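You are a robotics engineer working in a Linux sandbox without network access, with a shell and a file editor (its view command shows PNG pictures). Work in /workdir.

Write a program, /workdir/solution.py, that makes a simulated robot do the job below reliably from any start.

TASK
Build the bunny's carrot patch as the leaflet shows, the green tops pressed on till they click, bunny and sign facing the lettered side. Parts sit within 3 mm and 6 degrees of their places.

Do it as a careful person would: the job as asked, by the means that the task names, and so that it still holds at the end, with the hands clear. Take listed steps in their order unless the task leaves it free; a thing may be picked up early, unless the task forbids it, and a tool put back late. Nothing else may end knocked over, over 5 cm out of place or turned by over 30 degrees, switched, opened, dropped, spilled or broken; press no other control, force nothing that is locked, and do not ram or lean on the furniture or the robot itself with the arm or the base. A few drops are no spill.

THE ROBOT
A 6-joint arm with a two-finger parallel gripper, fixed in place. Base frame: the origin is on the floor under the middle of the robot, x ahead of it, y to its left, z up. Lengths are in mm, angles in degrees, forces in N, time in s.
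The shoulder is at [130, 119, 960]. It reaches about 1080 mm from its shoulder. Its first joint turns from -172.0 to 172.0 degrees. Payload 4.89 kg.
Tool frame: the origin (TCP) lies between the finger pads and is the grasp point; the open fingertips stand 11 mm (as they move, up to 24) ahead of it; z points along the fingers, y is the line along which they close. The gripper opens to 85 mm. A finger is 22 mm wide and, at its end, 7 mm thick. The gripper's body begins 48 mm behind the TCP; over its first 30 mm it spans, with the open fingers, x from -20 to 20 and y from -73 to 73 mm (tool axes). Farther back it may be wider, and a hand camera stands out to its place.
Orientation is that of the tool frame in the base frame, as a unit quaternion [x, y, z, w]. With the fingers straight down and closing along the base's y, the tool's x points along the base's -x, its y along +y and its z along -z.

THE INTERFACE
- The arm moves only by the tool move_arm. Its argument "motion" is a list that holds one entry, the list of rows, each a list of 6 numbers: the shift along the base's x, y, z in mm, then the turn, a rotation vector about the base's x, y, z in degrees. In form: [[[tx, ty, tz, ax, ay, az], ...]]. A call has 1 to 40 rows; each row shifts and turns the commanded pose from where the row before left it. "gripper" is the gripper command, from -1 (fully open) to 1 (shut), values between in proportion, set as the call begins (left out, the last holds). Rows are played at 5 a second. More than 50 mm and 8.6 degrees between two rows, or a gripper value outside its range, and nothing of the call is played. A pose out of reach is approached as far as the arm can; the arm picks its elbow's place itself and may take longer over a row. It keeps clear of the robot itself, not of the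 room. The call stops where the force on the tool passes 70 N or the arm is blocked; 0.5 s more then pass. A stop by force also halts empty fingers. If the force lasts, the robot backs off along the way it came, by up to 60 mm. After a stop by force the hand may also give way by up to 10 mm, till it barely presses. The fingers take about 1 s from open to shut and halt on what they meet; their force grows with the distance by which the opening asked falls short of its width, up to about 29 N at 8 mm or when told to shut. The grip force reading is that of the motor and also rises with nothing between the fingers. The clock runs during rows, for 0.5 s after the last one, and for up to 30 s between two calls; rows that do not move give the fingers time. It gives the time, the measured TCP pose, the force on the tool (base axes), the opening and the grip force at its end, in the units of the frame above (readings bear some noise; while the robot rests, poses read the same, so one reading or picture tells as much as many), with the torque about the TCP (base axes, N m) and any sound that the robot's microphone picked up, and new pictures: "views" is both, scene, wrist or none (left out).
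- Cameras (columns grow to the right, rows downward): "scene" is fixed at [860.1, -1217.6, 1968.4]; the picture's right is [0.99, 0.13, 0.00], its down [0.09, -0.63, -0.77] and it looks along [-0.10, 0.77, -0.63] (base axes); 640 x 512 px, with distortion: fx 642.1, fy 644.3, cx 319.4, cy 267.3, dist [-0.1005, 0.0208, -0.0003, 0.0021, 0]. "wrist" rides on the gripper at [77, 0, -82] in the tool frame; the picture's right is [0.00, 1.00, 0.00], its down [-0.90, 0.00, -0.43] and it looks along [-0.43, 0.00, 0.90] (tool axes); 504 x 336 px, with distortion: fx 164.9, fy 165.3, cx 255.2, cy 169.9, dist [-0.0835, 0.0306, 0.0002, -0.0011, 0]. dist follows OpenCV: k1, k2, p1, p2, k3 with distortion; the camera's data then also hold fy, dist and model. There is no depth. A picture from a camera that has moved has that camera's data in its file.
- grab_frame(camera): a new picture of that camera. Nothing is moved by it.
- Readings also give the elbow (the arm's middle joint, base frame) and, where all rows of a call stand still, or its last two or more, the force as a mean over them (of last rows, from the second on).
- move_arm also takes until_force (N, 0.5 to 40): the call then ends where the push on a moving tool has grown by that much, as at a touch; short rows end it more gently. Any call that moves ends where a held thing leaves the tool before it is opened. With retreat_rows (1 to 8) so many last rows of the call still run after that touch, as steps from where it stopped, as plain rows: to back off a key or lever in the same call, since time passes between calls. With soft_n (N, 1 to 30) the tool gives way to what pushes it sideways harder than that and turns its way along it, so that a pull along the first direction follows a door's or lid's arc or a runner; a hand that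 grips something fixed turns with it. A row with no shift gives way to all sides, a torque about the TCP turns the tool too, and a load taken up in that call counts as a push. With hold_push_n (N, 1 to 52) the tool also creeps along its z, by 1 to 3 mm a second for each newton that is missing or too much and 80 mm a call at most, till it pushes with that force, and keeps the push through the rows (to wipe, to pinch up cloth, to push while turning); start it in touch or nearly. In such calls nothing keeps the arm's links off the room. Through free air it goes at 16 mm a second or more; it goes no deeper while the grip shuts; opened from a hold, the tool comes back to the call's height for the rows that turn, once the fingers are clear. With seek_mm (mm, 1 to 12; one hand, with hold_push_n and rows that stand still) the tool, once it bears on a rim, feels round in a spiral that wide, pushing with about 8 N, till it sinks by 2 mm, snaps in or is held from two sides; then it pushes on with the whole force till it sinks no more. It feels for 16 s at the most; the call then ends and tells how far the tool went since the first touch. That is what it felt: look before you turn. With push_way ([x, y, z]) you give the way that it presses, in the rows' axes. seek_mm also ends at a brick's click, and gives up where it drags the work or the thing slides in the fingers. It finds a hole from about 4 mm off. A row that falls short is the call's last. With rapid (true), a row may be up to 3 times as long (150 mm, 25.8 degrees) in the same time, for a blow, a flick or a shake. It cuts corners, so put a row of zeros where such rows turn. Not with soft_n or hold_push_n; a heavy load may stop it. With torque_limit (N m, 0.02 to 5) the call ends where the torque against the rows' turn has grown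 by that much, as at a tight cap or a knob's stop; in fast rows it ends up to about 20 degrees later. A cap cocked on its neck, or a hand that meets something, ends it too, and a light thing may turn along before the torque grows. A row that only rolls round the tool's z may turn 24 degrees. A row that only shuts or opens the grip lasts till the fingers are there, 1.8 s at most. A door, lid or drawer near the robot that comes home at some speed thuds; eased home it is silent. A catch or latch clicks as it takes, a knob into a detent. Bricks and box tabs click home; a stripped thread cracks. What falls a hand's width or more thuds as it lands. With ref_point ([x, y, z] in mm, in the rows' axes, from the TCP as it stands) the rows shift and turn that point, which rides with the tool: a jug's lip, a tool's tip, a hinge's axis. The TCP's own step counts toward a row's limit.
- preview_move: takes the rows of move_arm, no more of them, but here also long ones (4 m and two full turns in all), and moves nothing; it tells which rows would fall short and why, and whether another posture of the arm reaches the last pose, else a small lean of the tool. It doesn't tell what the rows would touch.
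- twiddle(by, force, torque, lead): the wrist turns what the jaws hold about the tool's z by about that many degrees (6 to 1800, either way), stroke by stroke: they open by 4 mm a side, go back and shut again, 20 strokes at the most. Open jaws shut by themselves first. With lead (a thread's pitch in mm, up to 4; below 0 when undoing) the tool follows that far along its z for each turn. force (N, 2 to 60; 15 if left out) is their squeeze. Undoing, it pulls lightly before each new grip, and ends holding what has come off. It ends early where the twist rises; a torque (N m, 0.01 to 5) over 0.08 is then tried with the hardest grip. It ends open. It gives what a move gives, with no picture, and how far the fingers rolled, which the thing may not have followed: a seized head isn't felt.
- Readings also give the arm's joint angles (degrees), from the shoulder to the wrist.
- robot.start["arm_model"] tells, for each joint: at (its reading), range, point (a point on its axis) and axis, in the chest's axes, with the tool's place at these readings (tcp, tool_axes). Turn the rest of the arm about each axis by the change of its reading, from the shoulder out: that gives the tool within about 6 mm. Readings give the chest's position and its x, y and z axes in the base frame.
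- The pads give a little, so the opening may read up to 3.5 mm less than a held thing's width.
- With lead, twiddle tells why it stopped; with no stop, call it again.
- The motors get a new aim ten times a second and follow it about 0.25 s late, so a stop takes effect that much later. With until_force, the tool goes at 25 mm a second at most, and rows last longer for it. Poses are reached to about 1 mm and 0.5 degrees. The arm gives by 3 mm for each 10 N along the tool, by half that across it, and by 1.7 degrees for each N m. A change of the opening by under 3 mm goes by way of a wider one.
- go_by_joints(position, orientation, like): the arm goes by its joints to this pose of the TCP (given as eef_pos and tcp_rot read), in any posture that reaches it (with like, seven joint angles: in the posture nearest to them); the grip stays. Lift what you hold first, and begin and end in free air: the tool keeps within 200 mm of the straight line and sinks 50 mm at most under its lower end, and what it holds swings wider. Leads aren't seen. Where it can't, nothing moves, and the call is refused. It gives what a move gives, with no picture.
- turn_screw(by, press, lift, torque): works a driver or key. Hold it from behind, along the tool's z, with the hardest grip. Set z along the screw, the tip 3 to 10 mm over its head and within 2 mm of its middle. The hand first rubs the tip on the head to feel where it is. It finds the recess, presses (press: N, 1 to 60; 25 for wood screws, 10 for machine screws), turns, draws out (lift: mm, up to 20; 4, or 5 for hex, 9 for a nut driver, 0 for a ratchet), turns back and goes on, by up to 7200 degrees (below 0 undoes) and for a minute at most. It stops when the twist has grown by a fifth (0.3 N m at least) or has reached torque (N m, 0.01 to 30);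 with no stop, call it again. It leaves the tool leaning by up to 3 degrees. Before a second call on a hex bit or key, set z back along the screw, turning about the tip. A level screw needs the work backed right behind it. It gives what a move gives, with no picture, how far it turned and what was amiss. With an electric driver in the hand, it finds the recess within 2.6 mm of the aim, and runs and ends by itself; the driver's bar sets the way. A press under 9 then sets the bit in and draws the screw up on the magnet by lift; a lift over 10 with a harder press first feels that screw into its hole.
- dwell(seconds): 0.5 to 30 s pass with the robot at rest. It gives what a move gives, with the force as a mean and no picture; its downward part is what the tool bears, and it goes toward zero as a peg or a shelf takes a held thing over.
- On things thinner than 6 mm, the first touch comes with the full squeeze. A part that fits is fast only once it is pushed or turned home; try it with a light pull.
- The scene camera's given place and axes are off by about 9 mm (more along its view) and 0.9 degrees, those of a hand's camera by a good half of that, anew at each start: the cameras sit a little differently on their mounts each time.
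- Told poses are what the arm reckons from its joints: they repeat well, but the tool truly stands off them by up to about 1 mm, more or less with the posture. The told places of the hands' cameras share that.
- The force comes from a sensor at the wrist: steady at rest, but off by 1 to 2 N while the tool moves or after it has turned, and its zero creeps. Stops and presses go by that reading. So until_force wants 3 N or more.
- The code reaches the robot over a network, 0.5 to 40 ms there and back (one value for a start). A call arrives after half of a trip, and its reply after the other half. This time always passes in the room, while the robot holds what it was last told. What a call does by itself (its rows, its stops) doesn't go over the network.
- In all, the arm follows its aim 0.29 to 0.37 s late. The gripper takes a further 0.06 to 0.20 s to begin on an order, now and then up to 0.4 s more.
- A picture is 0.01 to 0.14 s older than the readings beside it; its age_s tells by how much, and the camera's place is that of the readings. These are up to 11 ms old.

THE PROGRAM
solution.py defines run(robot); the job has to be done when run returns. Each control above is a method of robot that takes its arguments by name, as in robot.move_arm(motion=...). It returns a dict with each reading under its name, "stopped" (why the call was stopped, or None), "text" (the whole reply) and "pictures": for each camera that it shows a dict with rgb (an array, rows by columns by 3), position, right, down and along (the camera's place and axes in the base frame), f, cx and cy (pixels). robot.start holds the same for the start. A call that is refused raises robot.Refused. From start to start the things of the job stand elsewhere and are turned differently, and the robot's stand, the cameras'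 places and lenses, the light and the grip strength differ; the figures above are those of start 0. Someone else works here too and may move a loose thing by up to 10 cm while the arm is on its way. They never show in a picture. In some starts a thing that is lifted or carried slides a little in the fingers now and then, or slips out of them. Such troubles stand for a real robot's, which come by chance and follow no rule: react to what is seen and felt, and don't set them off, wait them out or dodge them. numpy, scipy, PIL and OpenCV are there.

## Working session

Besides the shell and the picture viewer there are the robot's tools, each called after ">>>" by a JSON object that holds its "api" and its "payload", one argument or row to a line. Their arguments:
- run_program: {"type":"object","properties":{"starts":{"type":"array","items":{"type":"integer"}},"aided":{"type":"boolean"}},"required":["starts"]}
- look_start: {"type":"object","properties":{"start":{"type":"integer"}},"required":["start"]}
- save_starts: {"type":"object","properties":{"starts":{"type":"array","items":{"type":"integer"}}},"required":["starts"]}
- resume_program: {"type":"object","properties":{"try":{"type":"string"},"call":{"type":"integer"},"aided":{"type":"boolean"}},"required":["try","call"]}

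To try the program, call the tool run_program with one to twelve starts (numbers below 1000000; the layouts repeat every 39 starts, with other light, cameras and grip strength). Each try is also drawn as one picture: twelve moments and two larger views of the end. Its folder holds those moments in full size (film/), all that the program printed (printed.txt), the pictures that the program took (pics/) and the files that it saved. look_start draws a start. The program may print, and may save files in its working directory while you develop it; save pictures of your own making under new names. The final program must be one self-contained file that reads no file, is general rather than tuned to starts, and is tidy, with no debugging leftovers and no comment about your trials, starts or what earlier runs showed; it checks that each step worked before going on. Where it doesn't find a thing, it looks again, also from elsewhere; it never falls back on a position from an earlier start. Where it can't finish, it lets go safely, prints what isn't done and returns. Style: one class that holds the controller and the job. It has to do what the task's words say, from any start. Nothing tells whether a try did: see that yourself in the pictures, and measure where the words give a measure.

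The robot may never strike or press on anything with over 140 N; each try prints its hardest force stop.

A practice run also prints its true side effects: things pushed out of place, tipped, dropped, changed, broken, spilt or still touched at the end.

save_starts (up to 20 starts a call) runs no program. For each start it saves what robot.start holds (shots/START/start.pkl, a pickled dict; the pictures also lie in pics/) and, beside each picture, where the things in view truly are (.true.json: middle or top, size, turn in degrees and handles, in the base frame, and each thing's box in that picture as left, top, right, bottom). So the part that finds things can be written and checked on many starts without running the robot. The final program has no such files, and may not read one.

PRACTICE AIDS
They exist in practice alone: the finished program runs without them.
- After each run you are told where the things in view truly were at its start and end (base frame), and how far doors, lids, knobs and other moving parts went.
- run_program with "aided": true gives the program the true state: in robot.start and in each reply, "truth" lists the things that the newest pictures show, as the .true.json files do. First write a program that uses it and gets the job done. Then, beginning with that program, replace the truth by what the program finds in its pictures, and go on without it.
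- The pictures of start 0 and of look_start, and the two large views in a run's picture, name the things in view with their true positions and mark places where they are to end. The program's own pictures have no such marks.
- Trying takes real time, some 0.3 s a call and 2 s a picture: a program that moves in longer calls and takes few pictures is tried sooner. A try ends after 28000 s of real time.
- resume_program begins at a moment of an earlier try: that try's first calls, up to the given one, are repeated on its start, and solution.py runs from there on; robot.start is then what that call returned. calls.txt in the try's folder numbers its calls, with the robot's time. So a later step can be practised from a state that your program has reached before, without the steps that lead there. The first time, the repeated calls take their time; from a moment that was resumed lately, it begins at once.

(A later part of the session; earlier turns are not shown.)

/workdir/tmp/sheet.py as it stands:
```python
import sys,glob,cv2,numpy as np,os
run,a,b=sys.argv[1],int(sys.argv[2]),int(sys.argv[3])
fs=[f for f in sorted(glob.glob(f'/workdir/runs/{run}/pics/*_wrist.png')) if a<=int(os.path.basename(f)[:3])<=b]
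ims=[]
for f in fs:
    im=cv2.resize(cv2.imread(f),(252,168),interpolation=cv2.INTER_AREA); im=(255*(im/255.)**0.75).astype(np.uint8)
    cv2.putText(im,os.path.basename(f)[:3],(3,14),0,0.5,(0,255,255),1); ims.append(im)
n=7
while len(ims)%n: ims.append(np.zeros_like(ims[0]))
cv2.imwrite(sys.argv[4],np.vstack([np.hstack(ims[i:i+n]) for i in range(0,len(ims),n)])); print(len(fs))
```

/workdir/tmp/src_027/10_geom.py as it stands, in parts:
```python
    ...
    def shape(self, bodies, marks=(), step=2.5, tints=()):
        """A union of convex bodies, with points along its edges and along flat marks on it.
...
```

View /workdir/tmp/a.png

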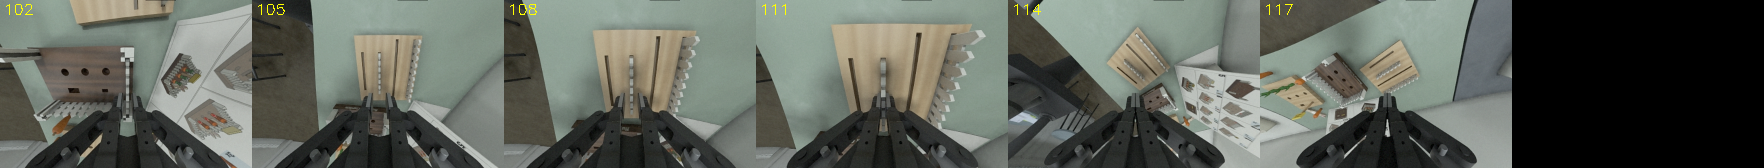

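>>> {"api": "run_program", "payload": {
  "starts": [224,225,226,227,228,229,230,231,232,233,234,235]
}}

```text
start 224: the program ran to its end; ended at 519 s after 248 calls; force stops 0; side effects: none; picture: runs/028_start224/film.png
truly, at the start (base frame, mm): garden bed middle [551.0, -251.0, 783.0], turned -98.0 degrees; short picket fence middle [475.0, 34.0, 772.0], turned -95.0 degrees; short picket fence middle [525.0, 30.0, 772.0], turned -95.0 degrees; long picket fence middle [575.0, 25.0, 772.0], turned -95.0 degrees; long picket fence middle [624.0, 21.0, 772.0], turned -95.0 degrees; wooden carrot middle [475.0, -718.0, 781.0], turned 42.0 degrees; wooden carrot middle [351.0, -309.0, 781.0], turned 150.0 degrees; wooden carrot middle [365.0, -370.0, 781.0], turned 130.0 degrees; wooden bunny middle [594.0, -412.0, 805.0], turned 33.0 degrees; carrot sign middle [581.0, -530.0, 811.0], turned -90.0 degrees; carrot top middle [441.0, -514.0, 787.0], turned -90.0 degrees; carrot top middle [441.0, -576.0, 787.0], turned -90.0 degrees; carrot top middle [441.0, -638.0, 787.0], turned -90.0 degrees; fence holder middle [550.0, 28.0, 750.0], turned -95.0 degrees
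truly, at the end (base frame, mm): garden bed middle [551.0, -251.0, 783.0], turned -98.0 degrees; short picket fence middle [564.0, -152.0, 796.0], turned -8.0 degrees; short picket fence middle [537.0, -350.0, 796.0], turned -8.0 degrees; long picket fence middle [617.0, -260.0, 796.0], turned -98.0 degrees; long picket fence middle [486.0, -242.0, 796.0], turned -98.0 degrees; wooden carrot middle [520.0, -298.0, 789.0], turned 155.0 degrees; wooden carrot middle [534.0, -199.0, 789.0], turned -159.0 degrees; wooden carrot middle [526.0, -248.0, 789.0], turned 47.0 degrees; wooden bunny middle [571.0, -296.0, 813.0], turned -98.0 degrees; carrot sign middle [582.0, -212.0, 813.0], turned -98.0 degrees; carrot top middle [521.0, -298.0, 845.0], turned 10.0 degrees; carrot top middle [533.0, -199.0, 845.0], turned -169.0 degrees; carrot top middle [527.0, -249.0, 845.0], turned -62.0 degrees; leaflet middle [785.0, -295.0, 873.0], turned -90.0 degrees; parts holder middle [511.0, -575.0, 756.0], turned -90.0 degrees; fence holder middle [550.0, 28.0, 750.0], turned -95.0 degrees
The carrot patch is built.

start 225: the program ran to its end; ended at 532 s after 250 calls; force stops 0; side effects: none; picture: runs/028_start225/film.png
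truly, at the start (base frame, mm): garden bed middle [635.0, -33.0, 783.0], turned -152.0 degrees; short picket fence middle [565.0, 233.0, 772.0], turned -56.0 degrees; short picket fence middle [607.0, 261.0, 772.0], turned -56.0 degrees; long picket fence middle [648.0, 290.0, 772.0], turned -56.0 degrees; long picket fence middle [689.0, 318.0, 772.0], turned -56.0 degrees; wooden carrot middle [699.0, -425.0, 781.0], turned -130.0 degrees; wooden carrot middle [812.0, -363.0, 781.0], turned -7.0 degrees; wooden carrot middle [504.0, -301.0, 781.0], turned 57.0 degrees; wooden bunny middle [919.0, -198.0, 805.0], turned -10.0 degrees; carrot sign middle [731.0, -230.0, 811.0], turned -90.0 degrees; carrot top middle [591.0, -214.0, 787.0], turned -90.0 degrees; carrot top middle [591.0, -276.0, 787.0], turned -90.0 degrees; carrot top middle [591.0, -338.0, 787.0], turned -90.0 degrees
truly, at the end (base frame, mm): garden bed middle [635.0, -33.0, 783.0], turned -152.0 degrees; short picket fence middle [724.0, 14.0, 796.0], turned -62.0 degrees; short picket fence middle [546.0, -79.0, 796.0], turned -63.0 degrees; long picket fence middle [665.0, -91.0, 796.0], turned 28.0 degrees; long picket fence middle [604.0, 25.0, 796.0], turned 27.0 degrees; wooden carrot middle [667.0, 11.0, 789.0], turned -148.0 degrees; wooden carrot middle [580.0, -36.0, 789.0], turned 5.0 degrees; wooden carrot middle [623.0, -12.0, 789.0], turned 85.0 degrees; wooden bunny middle [610.0, -77.0, 813.0], turned -152.0 degrees; carrot sign middle [684.0, -37.0, 813.0], turned -152.0 degrees; carrot top middle [623.0, -13.0, 845.0], turned -96.0 degrees; carrot top middle [580.0, -37.0, 845.0], turned -79.0 degrees; carrot top middle [668.0, 11.0, 845.0], turned -80.0 degrees; leaflet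 middle [903.0, 60.0, 873.0], turned -92.0 degrees; parts holder middle [661.0, -275.0, 756.0], turned -90.0 degrees
The carrot patch is built.

start 226: the program ran to its end; ended at 523 s after 248 calls; force stops 0; side effects: none; picture: runs/028_start226/film.png
truly, at the start (base frame, mm): garden bed middle [560.0, -219.0, 783.0], turned -176.0 degrees; short picket fence middle [566.0, 30.0, 772.0], turned -91.0 degrees; short picket fence middle [616.0, 29.0, 772.0], turned -91.0 degrees; long picket fence middle [666.0, 28.0, 772.0], turned -91.0 degrees; long picket fence middle [716.0, 27.0, 772.0], turned -91.0 degrees; wooden carrot middle [497.0, -348.0, 781.0], turned 57.0 degrees; wooden carrot middle [595.0, -356.0, 781.0], turned 116.0 degrees; wooden carrot middle [685.0, -743.0, 781.0], turned -67.0 degrees; wooden bunny middle [526.0, -410.0, 805.0], turned -104.0 degrees; carrot sign middle [698.0, -516.0, 811.0], turned -94.0 degrees; carrot top middle [559.0, -490.0, 787.0], turned -94.0 degrees; carrot top middle [555.0, -552.0, 787.0], turned -94.0 degrees; carrot top middle [550.0, -614.0, 787.0], turned -94.0 degrees; fence holder middle [641.0, 29.0, 750.0], turned -91.0 degrees
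truly, at the end (base frame, mm): garden bed middle [560.0, -219.0, 783.0], turned -176.0 degrees; short picket fence middle [660.0, -211.0, 796.0], turned -86.0 degrees; short picket fence middle [461.0, -226.0, 796.0], turned -86.0 degrees; long picket fence middle [566.0, -285.0, 796.0], turned 4.0 degrees; long picket fence middle [555.0, -153.0, 796.0], turned 4.0 degrees; wooden carrot middle [609.0, -190.0, 789.0], turned 31.0 degrees; wooden carrot middle [508.0, -198.0, 789.0], turned 105.0 degrees; wooden carrot middle [558.0, -195.0, 789.0], turned -48.0 degrees; wooden bunny middle [520.0, -248.0, 813.0], turned -176.0 degrees; carrot sign middle [604.0, -241.0, 813.0], turned -176.0 degrees; carrot top middle [608.0, -191.0, 845.0], turned -121.0 degrees; carrot top middle [559.0, -194.0, 845.0], turned 41.0 degrees; carrot top middle [508.0, -199.0, 845.0], turned -67.0 degrees; leaflet middle [865.0, -208.0, 873.0], turned -93.0 degrees; parts holder middle [625.0, -556.0, 756.0], turned -94.0 degrees; fence holder middle [641.0, 29.0, 750.0], turned -91.0 degrees
The carrot patch is built.

start 227: the program ran to its end; ended at 597 s after 281 calls; force stops 0; side effects: none; picture: runs/028_start227/film.png
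truly, at the start (base frame, mm): garden bed middle [452.0, -340.0, 783.0], turned -86.0 degrees; short picket fence middle [376.0, -24.0, 772.0], turned -82.0 degrees; short picket fence middle [426.0, -17.0, 772.0], turned -82.0 degrees; long picket fence middle [475.0, -11.0, 772.0], turned -82.0 degrees; long picket fence middle [525.0, -4.0, 772.0], turned -82.0 degrees; wooden carrot middle [607.0, -316.0, 781.0], turned -12.0 degrees; wooden carrot middle [669.0, -742.0, 781.0], turned 8.0 degrees; wooden carrot middle [657.0, -620.0, 781.0], turned -90.0 degrees; wooden bunny middle [341.0, -490.0, 805.0], turned -94.0 degrees; carrot sign middle [531.0, -580.0, 811.0], turned -90.0 degrees; carrot top middle [391.0, -564.0, 787.0], turned -90.0 degrees; carrot top middle [391.0, -626.0, 787.0], turned -90.0 degrees; carrot top middle [391.0, -688.0, 787.0], turned -90.0 degrees
truly, at the end (base frame, mm): garden bed middle [452.0, -340.0, 783.0], turned -86.0 degrees; short picket fence middle [460.0, -440.0, 796.0], turned 4.0 degrees; short picket fence middle [445.0, -240.0, 796.0], turned 4.0 degrees; long picket fence middle [518.0, -335.0, 796.0], turned -86.0 degrees; long picket fence middle [386.0, -346.0, 796.0], turned -86.0 degrees; wooden carrot middle [424.0, -292.0, 789.0], turned 8.0 degrees; wooden carrot middle [428.0, -341.0, 789.0], turned 117.0 degrees; wooden carrot middle [432.0, -392.0, 789.0], turned 124.0 degrees; wooden bunny middle [482.0, -380.0, 813.0], turned -86.0 degrees; carrot sign middle [476.0, -296.0, 813.0], turned -86.0 degrees; carrot top middle [425.0, -293.0, 845.0], turned -50.0 degrees; carrot top middle [433.0, -393.0, 845.0], turned -32.0 degrees; carrot top middle [427.0, -342.0, 845.0], turned -159.0 degrees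; leaflet middle [735.0, -345.0, 873.0], turned -90.0 degrees; parts holder middle [461.0, -625.0, 756.0], turned -90.0 degrees
The carrot patch is built.

start 228: the program ran to its end; ended at 542 s after 256 calls; force stops 0; side effects: none; picture: runs/028_start228/film.png
truly, at the start (base frame, mm): garden bed middle [524.0, -359.0, 783.0], turned 130.0 degrees; short picket fence middle [501.0, 23.0, 772.0], turned -118.0 degrees; short picket fence middle [545.0, -1.0, 772.0], turned -118.0 degrees; long picket fence middle [590.0, -25.0, 772.0], turned -118.0 degrees; long picket fence middle [634.0, -49.0, 772.0], turned -118.0 degrees; wooden carrot middle [699.0, -397.0, 781.0], turned -138.0 degrees; wooden carrot middle [749.0, -614.0, 781.0], turned -44.0 degrees; wooden carrot middle [812.0, -642.0, 781.0], turned -24.0 degrees; wooden bunny middle [392.0, -589.0, 805.0], turned -137.0 degrees; carrot sign middle [614.0, -591.0, 811.0], turned -89.0 degrees; carrot top middle [474.0, -577.0, 787.0], turned -89.0 degrees; carrot top middle [475.0, -639.0, 787.0], turned -89.0 degrees; carrot top middle [476.0, -701.0, 787.0], turned -89.0 degrees
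truly, at the end (base frame, mm): garden bed middle [524.0, -359.0, 783.0], turned 130.0 degrees; short picket fence middle [589.0, -436.0, 796.0], turned 40.0 degrees; short picket fence middle [460.0, -283.0, 796.0], turned 40.0 degrees; long picket fence middle [474.0, -402.0, 796.0], turned 131.0 degrees; long picket fence middle [575.0, -317.0, 796.0], turned 130.0 degrees; wooden carrot middle [574.0, -382.0, 789.0], turned -53.0 degrees; wooden carrot middle [542.0, -343.0, 789.0], turned -123.0 degrees; wooden carrot middle [510.0, -305.0, 789.0], turned -119.0 degrees; wooden bunny middle [478.0, -344.0, 813.0], turned 130.0 degrees; carrot sign middle [532.0, -408.0, 813.0], turned 130.0 degrees; carrot top middle [510.0, -306.0, 845.0], turned -122.0 degrees; carrot top middle [542.0, -344.0, 845.0], turned -123.0 degrees; carrot top middle [575.0, -382.0, 845.0], turned -13.0 degrees; leaflet middle [835.0, -345.0, 873.0], turned -90.0 degrees; parts holder middle [545.0, -637.0, 756.0], turned -89.0 degrees
The carrot patch is built.

start 229: the program ran to its end; ended at 528 s after 252 calls; force stops 0; side effects: none; picture: runs/028_start229/film.png
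truly, at the start (base frame, mm): garden bed middle [548.0, -321.0, 783.0], turned -101.0 degrees; short picket fence middle [469.0, -35.0, 772.0], turned -98.0 degrees; short picket fence middle [519.0, -42.0, 772.0], turned -98.0 degrees; long picket fence middle [568.0, -48.0, 772.0], turned -98.0 degrees; long picket fence middle [618.0, -55.0, 772.0], turned -98.0 degrees; wooden carrot middle [822.0, -670.0, 781.0], turned -67.0 degrees; wooden carrot middle [635.0, -482.0, 781.0], turned 71.0 degrees; wooden carrot middle [498.0, -490.0, 781.0], turned 153.0 degrees; wooden bunny middle [701.0, -505.0, 805.0], turned -113.0 degrees; carrot sign middle [631.0, -580.0, 811.0], turned -90.0 degrees; carrot top middle [491.0, -564.0, 787.0], turned -90.0 degrees; carrot top middle [491.0, -626.0, 787.0], turned -90.0 degrees; carrot top middle [491.0, -688.0, 787.0], turned -90.0 degrees; fence holder middle [544.0, -45.0, 750.0], turned -98.0 degrees; leaflet middle [835.0, -345.0, 873.0], turned -90.0 degrees
truly, at the end (base frame, mm): garden bed middle [548.0, -321.0, 783.0], turned -101.0 degrees; short picket fence middle [566.0, -223.0, 796.0], turned -11.0 degrees; short picket fence middle [529.0, -419.0, 796.0], turned -11.0 degrees; long picket fence middle [613.0, -333.0, 796.0], turned -101.0 degrees; long picket fence middle [483.0, -309.0, 796.0], turned -101.0 degrees; wooden carrot middle [516.0, -365.0, 789.0], turned -3.0 degrees; wooden carrot middle [524.0, -316.0, 789.0], turned -30.0 degrees; wooden carrot middle [533.0, -267.0, 789.0], turned -158.0 degrees; wooden bunny middle [566.0, -367.0, 813.0], turned -101.0 degrees; carrot sign middle [581.0, -285.0, 813.0], turned -101.0 degrees; carrot top middle [515.0, -365.0, 845.0], turned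 -173.0 degrees; carrot top middle [524.0, -317.0, 845.0], turned -65.0 degrees; carrot top middle [534.0, -268.0, 845.0], turned -65.0 degrees; leaflet middle [835.0, -345.0, 873.0], turned -90.0 degrees; parts holder middle [561.0, -625.0, 756.0], turned -90.0 degrees; fence holder middle [544.0, -45.0, 750.0], turned -98.0 degrees
The carrot patch is built.

start 230: the program ran to its end; ended at 538 s after 254 calls; force stops 0; side effects: none; picture: runs/028_start230/film.png
truly, at the start (base frame, mm): garden bed middle [611.0, -283.0, 783.0], turned -84.0 degrees; short picket fence middle [472.0, 88.0, 772.0], turned -128.0 degrees; short picket fence middle [512.0, 57.0, 772.0], turned -128.0 degrees; long picket fence middle [551.0, 26.0, 772.0], turned -128.0 degrees; long picket fence middle [590.0, -4.0, 772.0], turned -128.0 degrees; wooden carrot middle [411.0, -244.0, 781.0], turned 59.0 degrees; wooden carrot middle [519.0, -442.0, 781.0], turned 45.0 degrees; wooden carrot middle [397.0, -612.0, 781.0], turned 47.0 degrees; wooden bunny middle [718.0, -550.0, 805.0], turned -122.0 degrees; carrot sign middle [661.0, -599.0, 811.0], turned -108.0 degrees; carrot top middle [533.0, -542.0, 787.0], turned -108.0 degrees; carrot top middle [514.0, -601.0, 787.0], turned -108.0 degrees; carrot top middle [495.0, -660.0, 787.0], turned -108.0 degrees; fence holder middle [531.0, 42.0, 750.0], turned -128.0 degrees; leaflet middle [835.0, -295.0, 873.0], turned -90.0 degrees
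truly, at the end (base frame, mm): garden bed middle [611.0, -283.0, 783.0], turned -84.0 degrees; short picket fence middle [601.0, -183.0, 796.0], turned -174.0 degrees; short picket fence middle [621.0, -382.0, 796.0], turned -174.0 degrees; long picket fence middle [676.0, -277.0, 796.0], turned 96.0 degrees; long picket fence middle [545.0, -289.0, 796.0], turned 96.0 degrees; wooden carrot middle [592.0, -334.0, 789.0], turned -10.0 degrees; wooden carrot middle [588.0, -286.0, 789.0], turned -25.0 degrees; wooden carrot middle [581.0, -235.0, 789.0], turned 128.0 degrees; wooden bunny middle [641.0, -321.0, 813.0], turned -84.0 degrees; carrot sign middle [632.0, -238.0, 813.0], turned -84.0 degrees; carrot top middle [592.0, -335.0, 845.0], turned -65.0 degrees; carrot top middle [582.0, -236.0, 845.0], turned -67.0 degrees; carrot top middle [588.0, -287.0, 845.0], turned -84.0 degrees; leaflet middle [835.0, -295.0, 873.0], turned -90.0 degrees; parts holder middle [581.0, -621.0, 756.0], turned -108.0 degrees
The carrot patch is built.

start 231: the program ran to its end; ended at 508 s after 250 calls; force stops 0; side effects: none; picture: runs/028_start231/film.png
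truly, at the start (base frame, mm): garden bed middle [584.0, -420.0, 783.0], turned 93.0 degrees; short picket fence middle [550.0, -105.0, 772.0], turned -85.0 degrees; short picket fence middle [600.0, -100.0, 772.0], turned -85.0 degrees; long picket fence middle [649.0, -95.0, 772.0], turned -85.0 degrees; long picket fence middle [699.0, -90.0, 772.0], turned -85.0 degrees; wooden carrot middle [821.0, -676.0, 781.0], turned 113.0 degrees; wooden carrot middle [729.0, -419.0, 781.0], turned -93.0 degrees; wooden carrot middle [494.0, -571.0, 781.0], turned 87.0 degrees; wooden bunny middle [522.0, -805.0, 805.0], turned -173.0 degrees; carrot sign middle [711.0, -630.0, 811.0], turned -91.0 degrees; carrot top middle [572.0, -612.0, 787.0], turned -91.0 degrees; carrot top middle [571.0, -674.0, 787.0], turned -91.0 degrees; carrot top middle [570.0, -736.0, 787.0], turned -91.0 degrees
truly, at the end (base frame, mm): garden bed middle [584.0, -420.0, 783.0], turned 93.0 degrees; short picket fence middle [589.0, -520.0, 796.0], turned 4.0 degrees; short picket fence middle [577.0, -320.0, 796.0], turned 3.0 degrees; long picket fence middle [518.0, -424.0, 796.0], turned -87.0 degrees; long picket fence middle [649.0, -416.0, 796.0], turned -86.0 degrees; wooden carrot middle [605.0, -368.0, 789.0], turned 27.0 degrees; wooden carrot middle [610.0, -468.0, 789.0], turned -45.0 degrees; wooden carrot middle [607.0, -419.0, 789.0], turned -150.0 degrees; wooden bunny middle [555.0, -379.0, 813.0], turned 93.0 degrees; carrot sign middle [560.0, -463.0, 813.0], turned 93.0 degrees; carrot top middle [611.0, -469.0, 845.0], turned -51.0 degrees; carrot top middle [608.0, -419.0, 845.0], turned -32.0 degrees; carrot top middle [604.0, -368.0, 845.0], turned -158.0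 degrees; parts holder middle [641.0, -674.0, 756.0], turned -91.0 degrees; leaflet middle [885.0, -395.0, 873.0], turned -90.0 degrees
The carrot patch is built.

start 232: the program ran to its end; ended at 518 s after 250 calls; force stops 0; side effects: none; picture: runs/028_start232/film.png
truly, at the start (base frame, mm): garden bed middle [441.0, -457.0, 783.0], turned -9.0 degrees; short picket fence middle [385.0, -149.0, 772.0], turned -79.0 degrees; short picket fence middle [434.0, -139.0, 772.0], turned -79.0 degrees; long picket fence middle [483.0, -130.0, 772.0], turned -79.0 degrees; long picket fence middle [532.0, -120.0, 772.0], turned -79.0 degrees; wooden carrot middle [465.0, -584.0, 781.0], turned 86.0 degrees; wooden carrot middle [532.0, -602.0, 781.0], turned 21.0 degrees; wooden carrot middle [304.0, -781.0, 781.0], turned 171.0 degrees; wooden bunny middle [374.0, -898.0, 805.0], turned -137.0 degrees; carrot sign middle [515.0, -687.0, 811.0], turned -90.0 degrees; carrot top middle [375.0, -671.0, 787.0], turned -90.0 degrees; carrot top middle [375.0, -733.0, 787.0], turned -90.0 degrees; carrot top middle [375.0, -795.0, 787.0], turned -90.0 degrees; fence holder middle [459.0, -134.0, 750.0], turned -79.0 degrees; leaflet middle [698.0, -428.0, 873.0], turned -88.0 degrees
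truly, at the end (base frame, mm): garden bed middle [441.0, -457.0, 783.0], turned -9.0 degrees; short picket fence middle [342.0, -441.0, 796.0], turned -99.0 degrees; short picket fence middle [540.0, -472.0, 796.0], turned -99.0 degrees; long picket fence middle [450.0, -392.0, 796.0], turned -9.0 degrees; long picket fence middle [431.0, -522.0, 796.0], turned -9.0 degrees; wooden carrot middle [436.0, -481.0, 789.0], turned 92.0 degrees; wooden carrot middle [388.0, -472.0, 789.0], turned -18.0 degrees; wooden carrot middle [486.0, -487.0, 789.0], turned -167.0 degrees; wooden bunny middle [486.0, -437.0, 813.0], turned -9.0 degrees; carrot sign middle [403.0, -425.0, 813.0], turned -9.0 degrees; carrot top middle [486.0, -488.0, 845.0], turned -81.0 degrees; carrot top middle [388.0, -473.0, 845.0], turned -80.0 degrees; carrot top middle [437.0, -482.0, 845.0], turned -80.0 degrees; leaflet middle [698.0, -428.0, 873.0], turned -88.0 degrees; parts holder middle [445.0, -732.0, 756.0], turned -90.0 degrees
The carrot patch is built.

start 233: the program ran to its end; ended at 508 s after 250 calls; force stops 0; side effects: none; picture: runs/028_start233/film.png
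truly, at the start (base frame, mm): garden bed middle [500.0, -389.0, 783.0], turned 3.0 degrees; short picket fence middle [534.0, -151.0, 772.0], turned -85.0 degrees; short picket fence middle [584.0, -147.0, 772.0], turned -85.0 degrees; long picket fence middle [633.0, -142.0, 772.0], turned -85.0 degrees; long picket fence middle [683.0, -138.0, 772.0], turned -85.0 degrees; wooden carrot middle [660.0, -537.0, 781.0], turned 32.0 degrees; wooden carrot middle [534.0, -590.0, 781.0], turned -88.0 degrees; wooden carrot middle [428.0, -526.0, 781.0], turned 165.0 degrees; wooden bunny middle [618.0, -876.0, 805.0], turned 108.0 degrees; carrot sign middle [631.0, -680.0, 811.0], turned -90.0 degrees; carrot top middle [491.0, -664.0, 787.0], turned -90.0 degrees; carrot top middle [491.0, -726.0, 787.0], turned -90.0 degrees; carrot top middle [491.0, -788.0, 787.0], turned -90.0 degrees; fence holder middle [608.0, -144.0, 750.0], turned -85.0 degrees
truly, at the end (base frame, mm): garden bed middle [500.0, -389.0, 783.0], turned 3.0 degrees; short picket fence middle [401.0, -395.0, 796.0], turned -86.0 degrees; short picket fence middle [600.0, -382.0, 796.0], turned -87.0 degrees; long picket fence middle [497.0, -323.0, 796.0], turned 3.0 degrees; long picket fence middle [505.0, -455.0, 796.0], turned 4.0 degrees; wooden carrot middle [551.0, -410.0, 789.0], turned 35.0 degrees; wooden carrot middle [451.0, -416.0, 789.0], turned -113.0 degrees; wooden carrot middle [502.0, -413.0, 789.0], turned -178.0 degrees; wooden bunny middle [541.0, -361.0, 813.0], turned 4.0 degrees; carrot sign middle [457.0, -365.0, 813.0], turned 4.0 degrees; carrot top middle [451.0, -417.0, 845.0], turned -86.0 degrees; carrot top middle [551.0, -411.0, 845.0], turned -69.0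 degrees; carrot top middle [501.0, -413.0, 845.0], turned -141.0 degrees; leaflet middle [828.0, -497.0, 873.0], turned -88.0 degrees; fence holder middle [608.0, -144.0, 750.0], turned -85.0 degrees; parts holder middle [561.0, -725.0, 756.0], turned -90.0 degrees
The carrot patch is built.

start 234: the program ran to its end; ended at 515 s after 248 calls; force stops 0; side effects: none; picture: runs/028_start234/film.png
truly, at the start (base frame, mm): garden bed middle [587.0, 197.0, 783.0], turned 159.0 degrees; short picket fence middle [322.0, 413.0, 772.0], turned -71.0 degrees; short picket fence middle [370.0, 429.0, 772.0], turned -71.0 degrees; long picket fence middle [417.0, 445.0, 772.0], turned -71.0 degrees; long picket fence middle [464.0, 461.0, 772.0], turned -71.0 degrees; wooden carrot middle [724.0, -142.0, 781.0], turned 25.0 degrees; wooden carrot middle [880.0, -207.0, 781.0], turned 69.0 degrees; wooden carrot middle [989.0, -103.0, 781.0], turned 119.0 degrees; wooden bunny middle [915.0, 122.0, 805.0], turned -40.0 degrees; carrot sign middle [834.0, 63.0, 811.0], turned -45.0 degrees; carrot top middle [724.0, -25.0, 787.0], turned -45.0 degrees; carrot top middle [768.0, -69.0, 787.0], turned -45.0 degrees; carrot top middle [812.0, -113.0, 787.0], turned -45.0 degrees; fence holder middle [393.0, 437.0, 750.0], turned -71.0 degrees
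truly, at the end (base frame, mm): garden bed middle [587.0, 197.0, 783.0], turned 159.0 degrees; short picket fence middle [680.0, 160.0, 796.0], turned -112.0 degrees; short picket fence middle [493.0, 233.0, 796.0], turned -111.0 degrees; long picket fence middle [563.0, 135.0, 796.0], turned 158.0 degrees; long picket fence middle [611.0, 259.0, 796.0], turned 159.0 degrees; wooden carrot middle [641.0, 201.0, 789.0], turned 124.0 degrees; wooden carrot middle [550.0, 238.0, 789.0], turned 32.0 degrees; wooden carrot middle [595.0, 219.0, 789.0], turned 67.0 degrees; wooden bunny middle [538.0, 188.0, 813.0], turned 159.0 degrees; carrot sign middle [616.0, 158.0, 813.0], turned 159.0 degrees; carrot top middle [550.0, 239.0, 845.0], turned 86.0 degrees; carrot top middle [642.0, 201.0, 845.0], turned 16.0 degrees; carrot top middle [596.0, 220.0, 845.0], turned 33.0 degrees; leaflet middle [799.0, 382.0, 873.0], turned -45.0 degrees; parts holder middle [817.0, -18.0, 756.0], turned -45.0 degrees
The carrot patch is built.

start 235: the program ran to its end; ended at 536 s after 278 calls; force stops 0; side effects: none; picture: runs/028_start235/film.png
truly, at the start (base frame, mm): garden bed middle [617.0, -446.0, 783.0], turned -96.0 degrees; short picket fence middle [418.0, -121.0, 772.0], turned -86.0 degrees; short picket fence middle [468.0, -118.0, 772.0], turned -86.0 degrees; long picket fence middle [517.0, -115.0, 772.0], turned -86.0 degrees; long picket fence middle [567.0, -112.0, 772.0], turned -86.0 degrees; wooden carrot middle [408.0, -473.0, 781.0], turned -45.0 degrees; wooden carrot middle [409.0, -543.0, 781.0], turned -98.0 degrees; wooden carrot middle [505.0, -863.0, 781.0], turned 39.0 degrees; wooden bunny middle [723.0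, -727.0, 805.0], turned 155.0 degrees; carrot sign middle [631.0, -680.0, 811.0], turned -90.0 degrees; carrot top middle [491.0, -664.0, 787.0], turned -90.0 degrees; carrot top middle [491.0, -726.0, 787.0], turned -90.0 degrees; carrot top middle [491.0, -788.0, 787.0], turned -90.0 degrees; fence holder middle [493.0, -117.0, 750.0], turned -86.0 degrees
truly, at the end (base frame, mm): garden bed middle [617.0, -446.0, 783.0], turned -96.0 degrees; short picket fence middle [627.0, -347.0, 796.0], turned -6.0 degrees; short picket fence middle [607.0, -546.0, 796.0], turned -6.0 degrees; long picket fence middle [683.0, -454.0, 796.0], turned -96.0 degrees; long picket fence middle [551.0, -439.0, 796.0], turned -96.0 degrees; wooden carrot middle [593.0, -444.0, 789.0], turned -126.0 degrees; wooden carrot middle [598.0, -394.0, 789.0], turned -28.0 degrees; wooden carrot middle [588.0, -494.0, 789.0], turned 153.0 degrees; wooden bunny middle [639.0, -491.0, 813.0], turned -96.0 degrees; carrot sign middle [647.0, -407.0, 813.0], turned -96.0 degrees; carrot top middle [593.0, -445.0, 845.0], turned -59.0 degrees; carrot top middle [598.0, -395.0, 845.0], turned -59.0 degrees; carrot top middle [589.0, -494.0, 845.0], turned 12.0 degrees; leaflet middle [835.0, -445.0, 873.0], turned -90.0 degrees; parts holder middle [561.0, -725.0, 756.0], turned -90.0 degrees
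The carrot patch is built.
```

```bash
cd /workdir && python3 - <<'E'
s=open('tmp/meas.py').read()
a=s.index('D={'); b=s.index('}\nP=')
new='''D={
224:"551 -251 -98|564 -152 796 -8;537 -350 796 -8;617 -260 796 -98;486 -242 796 -98;520 -298 789 0;534 -199 789 0;526 -248 789 0;571 -296 813 -98;582 -212 813 -98;521 -298 845 0;533 -199 845 0;527 -249 845 0",
225:"635 -33 -152|724 14 796 -62;546 -79 796 -63;665 -91 796 28;604 25 796 27;667 11 789 0;580 -36 789 0;623 -12 789 0;610 -77 813 -152;684 -37 813 -152;623 -13 845 0;580 -37 845 0;668 11 845 0",
226:"560 -219 -176|660 -211 796 -86;461 -226 796 -86;566 -285 796 4;555 -153 796 4;609 -190 789 0;508 -198 789 0;558 -195 789 0;520 -248 813 -176;604 -241 813 -176;608 -191 845 0;559 -194 845 0;508 -199 845 0",
227:"452 -340 -86|460 -440 796 4;445 -240 796 4;518 -335 796 -86;386 -346 796 -86;424 -292 789 0;428 -341 789 0;432 -392 789 0;482 -380 813 -86;476 -296 813 -86;425 -293 845 0;433 -393 845 0;427 -342 845 0",
228:"524 -359 130|589 -436 796 40;460 -283 796 40;474 -402 796 131;575 -317 796 130;574 -382 789 0;542 -343 789 0;510 -305 789 0;478 -344 813 130;532 -408 813 130;510 -306 845 0;542 -344 845 0;575 -382 845 0",
229:"548 -321 -101|566 -223 796 -11;529 -419 796 -11;613 -333 796 -101;483 -309 796 -101;516 -365 789 0;524 -316 789 0;533 -267 789 0;566 -367 813 -101;581 -285 813 -101;515 -365 845 0;524 -317 845 0;534 -268 845 0",
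230:"611 -283 -84|601 -183 796 -174;621 -382 796 -174;676 -277 796 96;545 -289 796 96;592 -334 789 0;588 -286 789 0;581 -235 789 0;641 -321 813 -84;632 -238 813 -84;592 -335 845 0;582 -236 845 0;588 -287 845 0",
231:"584 -420 93|589 -520 796 4;577 -320 796 3;518 -424 796 -87;649 -416 796 -86;605 -368 789 0;610 -468 789 0;607 -419 789 0;555 -379 813 93;560 -463 813 93;611 -469 845 0;608 -419 845 0;604 -368 845 0",
232:"441 -457 -9|342 -441 796 -99;540 -472 796 -99;450 -392 796 -9;431 -522 796 -9;436 -481 789 0;388 -472 789 0;486 -487 789 0;486 -437 813 -9;403 -425 813 -9;486 -488 845 0;388 -473 845 0;437 -482 845 0",
233:"500 -389 3|401 -395 796 -86;600 -382 796 -87;497 -323 796 3;505 -455 796 4;551 -410 789 0;451 -416 789 0;502 -413 789 0;541 -361 813 4;457 -365 813 4;451 -417 845 0;551 -411 845 0;501 -413 845 0",
234:"587 197 159|680 160 796 -112;493 233 796 -111;563 135 796 158;611 259 796 159;641 201 789 0;550 238 789 0;595 219 789 0;538 188 813 159;616 158 813 159;550 239 845 0;642 201 845 0;596 220 845 0",
235:"617 -446 -96|627 -347 796 -6;607 -546 796 -6;683 -454 796 -96;551 -439 796 -96;593 -444 789 0;598 -394 789 0;588 -494 789 0;639 -491 813 -96;647 -407 813 -96;593 -445 845 0;598 -395 845 0;589 -494 845 0",
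'''
exec(s[:a]+new+s[b:])
E
python3 - <<'E'
import difflib,glob,os
def pat(r): return ''.join(l.split()[3][0] for l in open(f'/workdir/runs/{r}/calls.txt') if len(l.split())>3 and l.split()[0].isdigit())
ref=pat('028_start224')
for d in sorted(glob.glob('/workdir/runs/02[78]_start*')):
    r=os.path.basename(d); p=pat(r)
    ops=[(j1,ref[i1:i2],p[j1:j2]) for t,i1,i2,j1,j2 in difflib.SequenceMatcher(None,ref,p,autojunk=False).get_opcodes() if t!='equal']
    if ops and r[-3:] not in('212','218'): print(r,ops)
E
```

```text
224 12 {'s': 0.9, 'l': 0.7, 'c': 1.3, 'b': 0.2, 'g': 1.2, 't': 1.5} turn 0
225 12 {'s': 1.2, 'l': 1.0, 'c': 1.1, 'b': 1.3, 'g': 0.8, 't': 1.8} turn 1.0
226 12 {'s': 1.1, 'l': 1.4, 'c': 1.8, 'b': 0.2, 'g': 1.0, 't': 1.3} turn 0
227 12 {'s': 1.1, 'l': 1.4, 'c': 0.7, 'b': 1.1, 'g': 1.0, 't': 2.1} turn 0
228 12 {'s': 0.8, 'l': 0.8, 'c': 0.7, 'b': 1.0, 'g': 0.9, 't': 0.8} turn 1.0
229 12 {'s': 1.1, 'l': 0.6, 'c': 1.2, 'b': 0.5, 'g': 0.6, 't': 0.7} turn 0
230 12 {'s': 0.7, 'l': 1.1, 'c': 1.3, 'b': 1.1, 'g': 0.7, 't': 1.7} turn 0
231 12 {'s': 1.8, 'l': 1.1, 'c': 1.0, 'b': 0.9, 'g': 0.4, 't': 1.6} turn 1.0
232 12 {'s': 0.7, 'l': 1.3, 'c': 1.7, 'b': 1.0, 'g': 0.6, 't': 1.3} turn 0
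233 12 {'s': 1.8, 'l': 1.5, 'c': 0.7, 'b': 0.4, 'g': 0.4, 't': 1.5} turn 1.0
234 12 {'s': 1.2, 'l': 0.5, 'c': 1.4, 'b': 0.5, 'g': 0.9, 't': 2.0} turn 1.0
235 12 {'s': 0.7, 'l': 1.2, 'c': 0.8, 'b': 0.7, 'g': 0.3, 't': 1.5} turn 0
027_start214 [(96, '', 'gm'), (185, '', 'gm')]
027_start217 [(183, '', 'gm'), (195, '', 'mg'), (238, '', 'gm')]
027_start220 [(103, '', 'gm'), (112, '', 'm')]
027_start221 [(98, '', 'mg')]
028_start225 [(69, '', 'mg')]
028_start227 [(33, '', 'mg'), (117, 'mmmgmmgmgmmgmgm', ''), (187, '', 'gm'), (223, '', 'gmmmmgmmgmgmmgmmgmgmgmgmgmgmgmmgmgmmgmgmgmgm')]
028_start228 [(1, '', 'mgmgmgmg')]
028_start229 [(76, '', 'gm'), (100, '', 'mg')]
028_start230 [(103, '', 'gm'), (165, '', 'mgmm')]
028_start231 [(98, '', 'mg')]
028_start232 [(98, '', 'mg')]
028_start233 [(89, '', 'mg')]
028_start235 [(55, '', 'mgmm'), (238, '', 'gmmmgmmmgmmmgmmmgmmmgmmmgm')]
```

```bash
cd /workdir && python3 tmp/sheet.py 028_start227 228 305 tmp/a.png; python3 tmp/sheet.py 028_start235 255 320 tmp/b.png; python3 - <<'E'
import cv2,numpy as np
a,b=cv2.imread('/workdir/tmp/a.png'),cv2.imread('/workdir/tmp/b.png')
cv2.imwrite('/workdir/tmp/c.png',np.vstack([a,np.full((8,a.shape[1],3),255,np.uint8),b]))
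E
sed -n 232,280p runs/028_start235/calls.txt | awk '{printf "%s:%s%s ", $1,$2,substr($4,1,1)}'
```

```text
29
19
232:469.9m 233:469.9g 234:474.2m 235:474.2g 236:476.0m 237:476.0g 238:479.4m 239:479.4g 240:480.8m 241:482.6m 242:483.8m 243:483.9g 244:485.3m 245:487.0m 246:488.2m 247:488.3g 248:489.6m 249:492.2m 250:493.6m 251:493.7g 252:495.1m 253:496.9m 254:498.1m 255:498.2g 256:499.5m 257:501.1m 258:502.4m 259:502.5g 260:503.8m 261:505.5m 262:506.7m 263:506.8g 264:508.1m 265:510.3m 266:513.3m 267:514.5m 268:516.3m 269:516.3g 270:519.9m 271:520.0g 272:523.2m 273:523.2g 274:526.4m 275:526.4g 276:529.6m 277:529.6g 278:536.4m 
```

View /workdir/tmp/c.png

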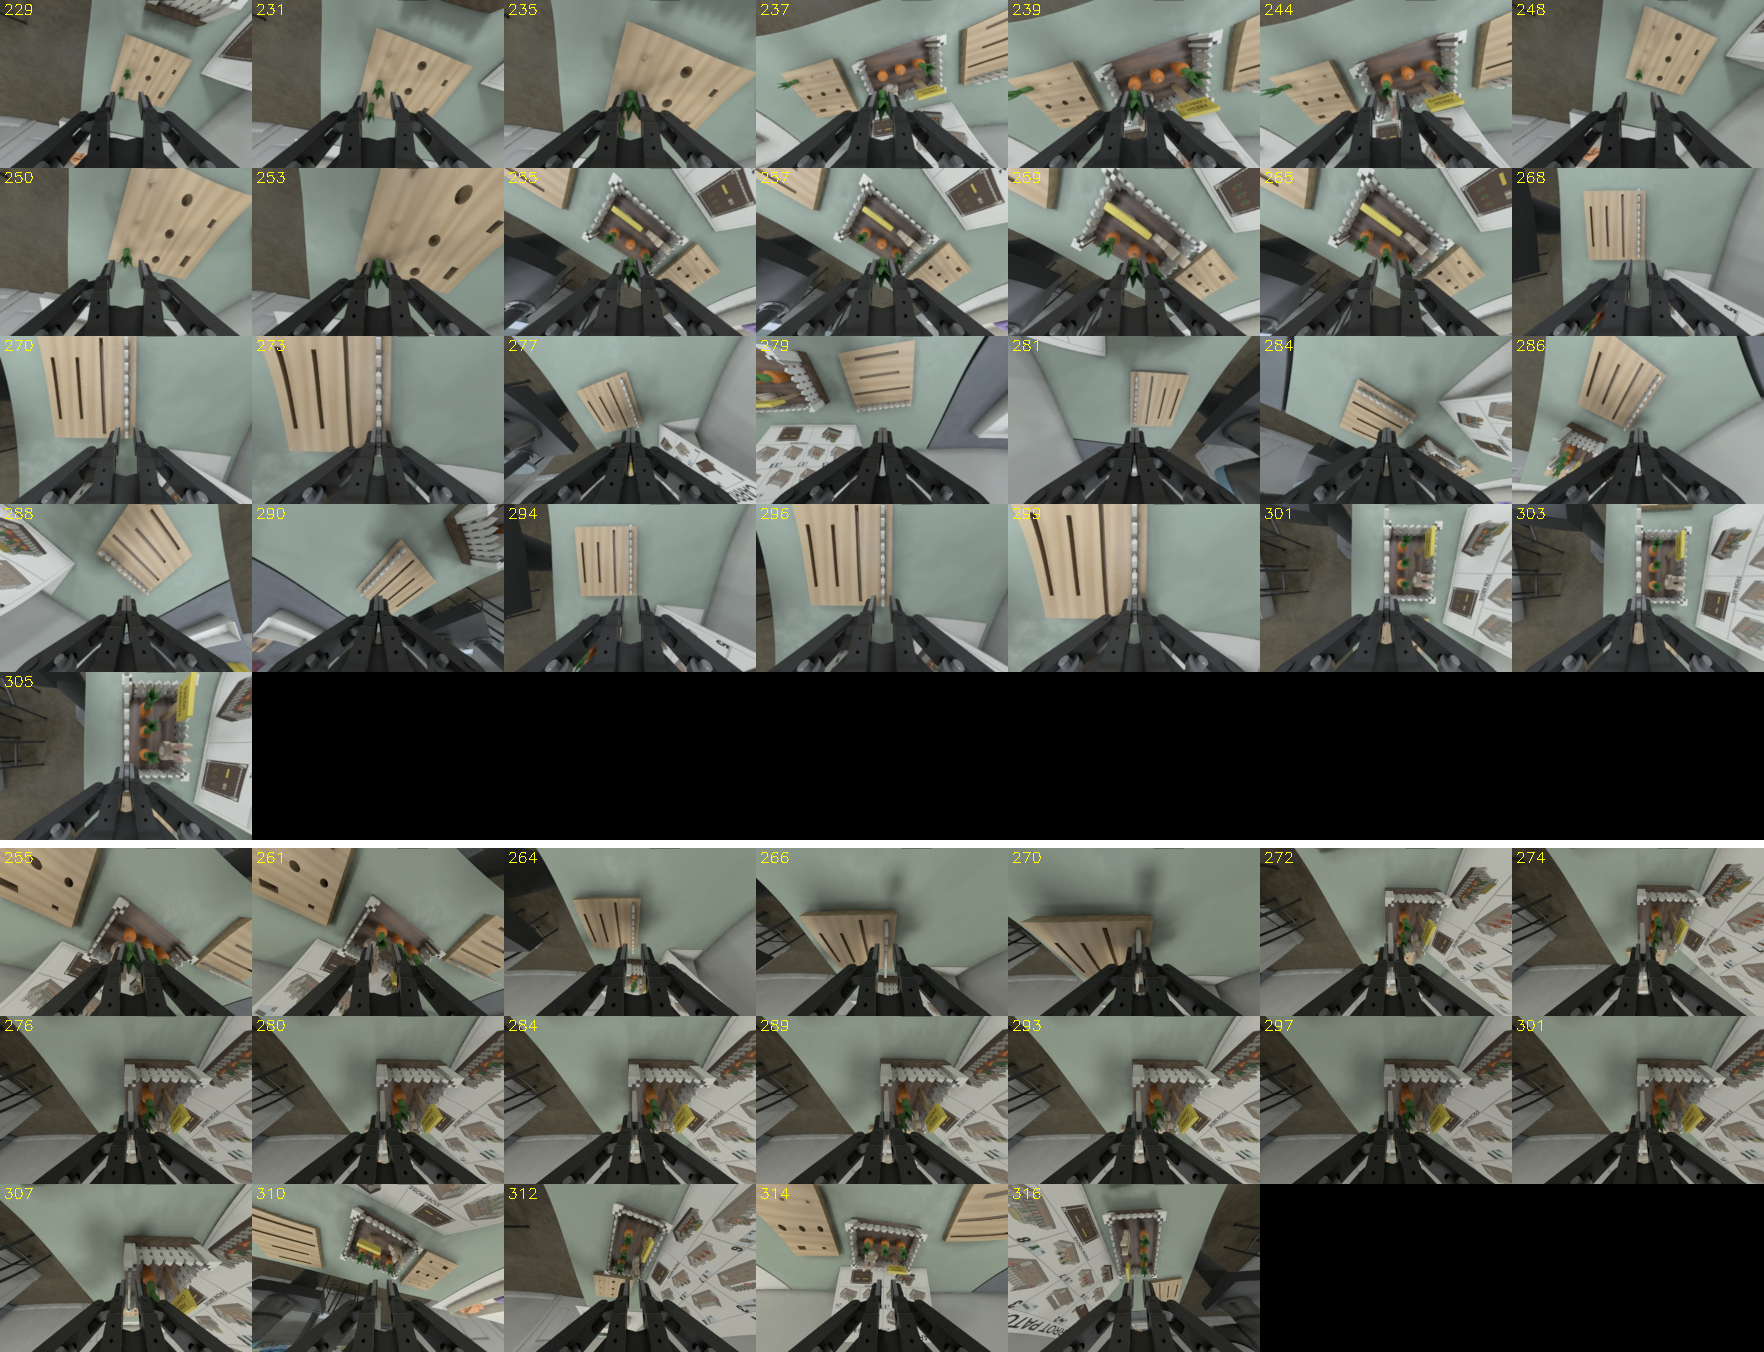

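```bash
cd /workdir && cmp solution.py runs/028_start235/solution.py && echo "final in place"; grep -nE "open\(|pickle|truth|imwrite|print\(" solution.py
```

```text
final in place
2136:            print('The carrot patch is built.')
2139:            print(f'Not done: {trouble}.', 'Not in place: ' + ', '.join(left) + '.' if left else 'Nothing is built.')
```

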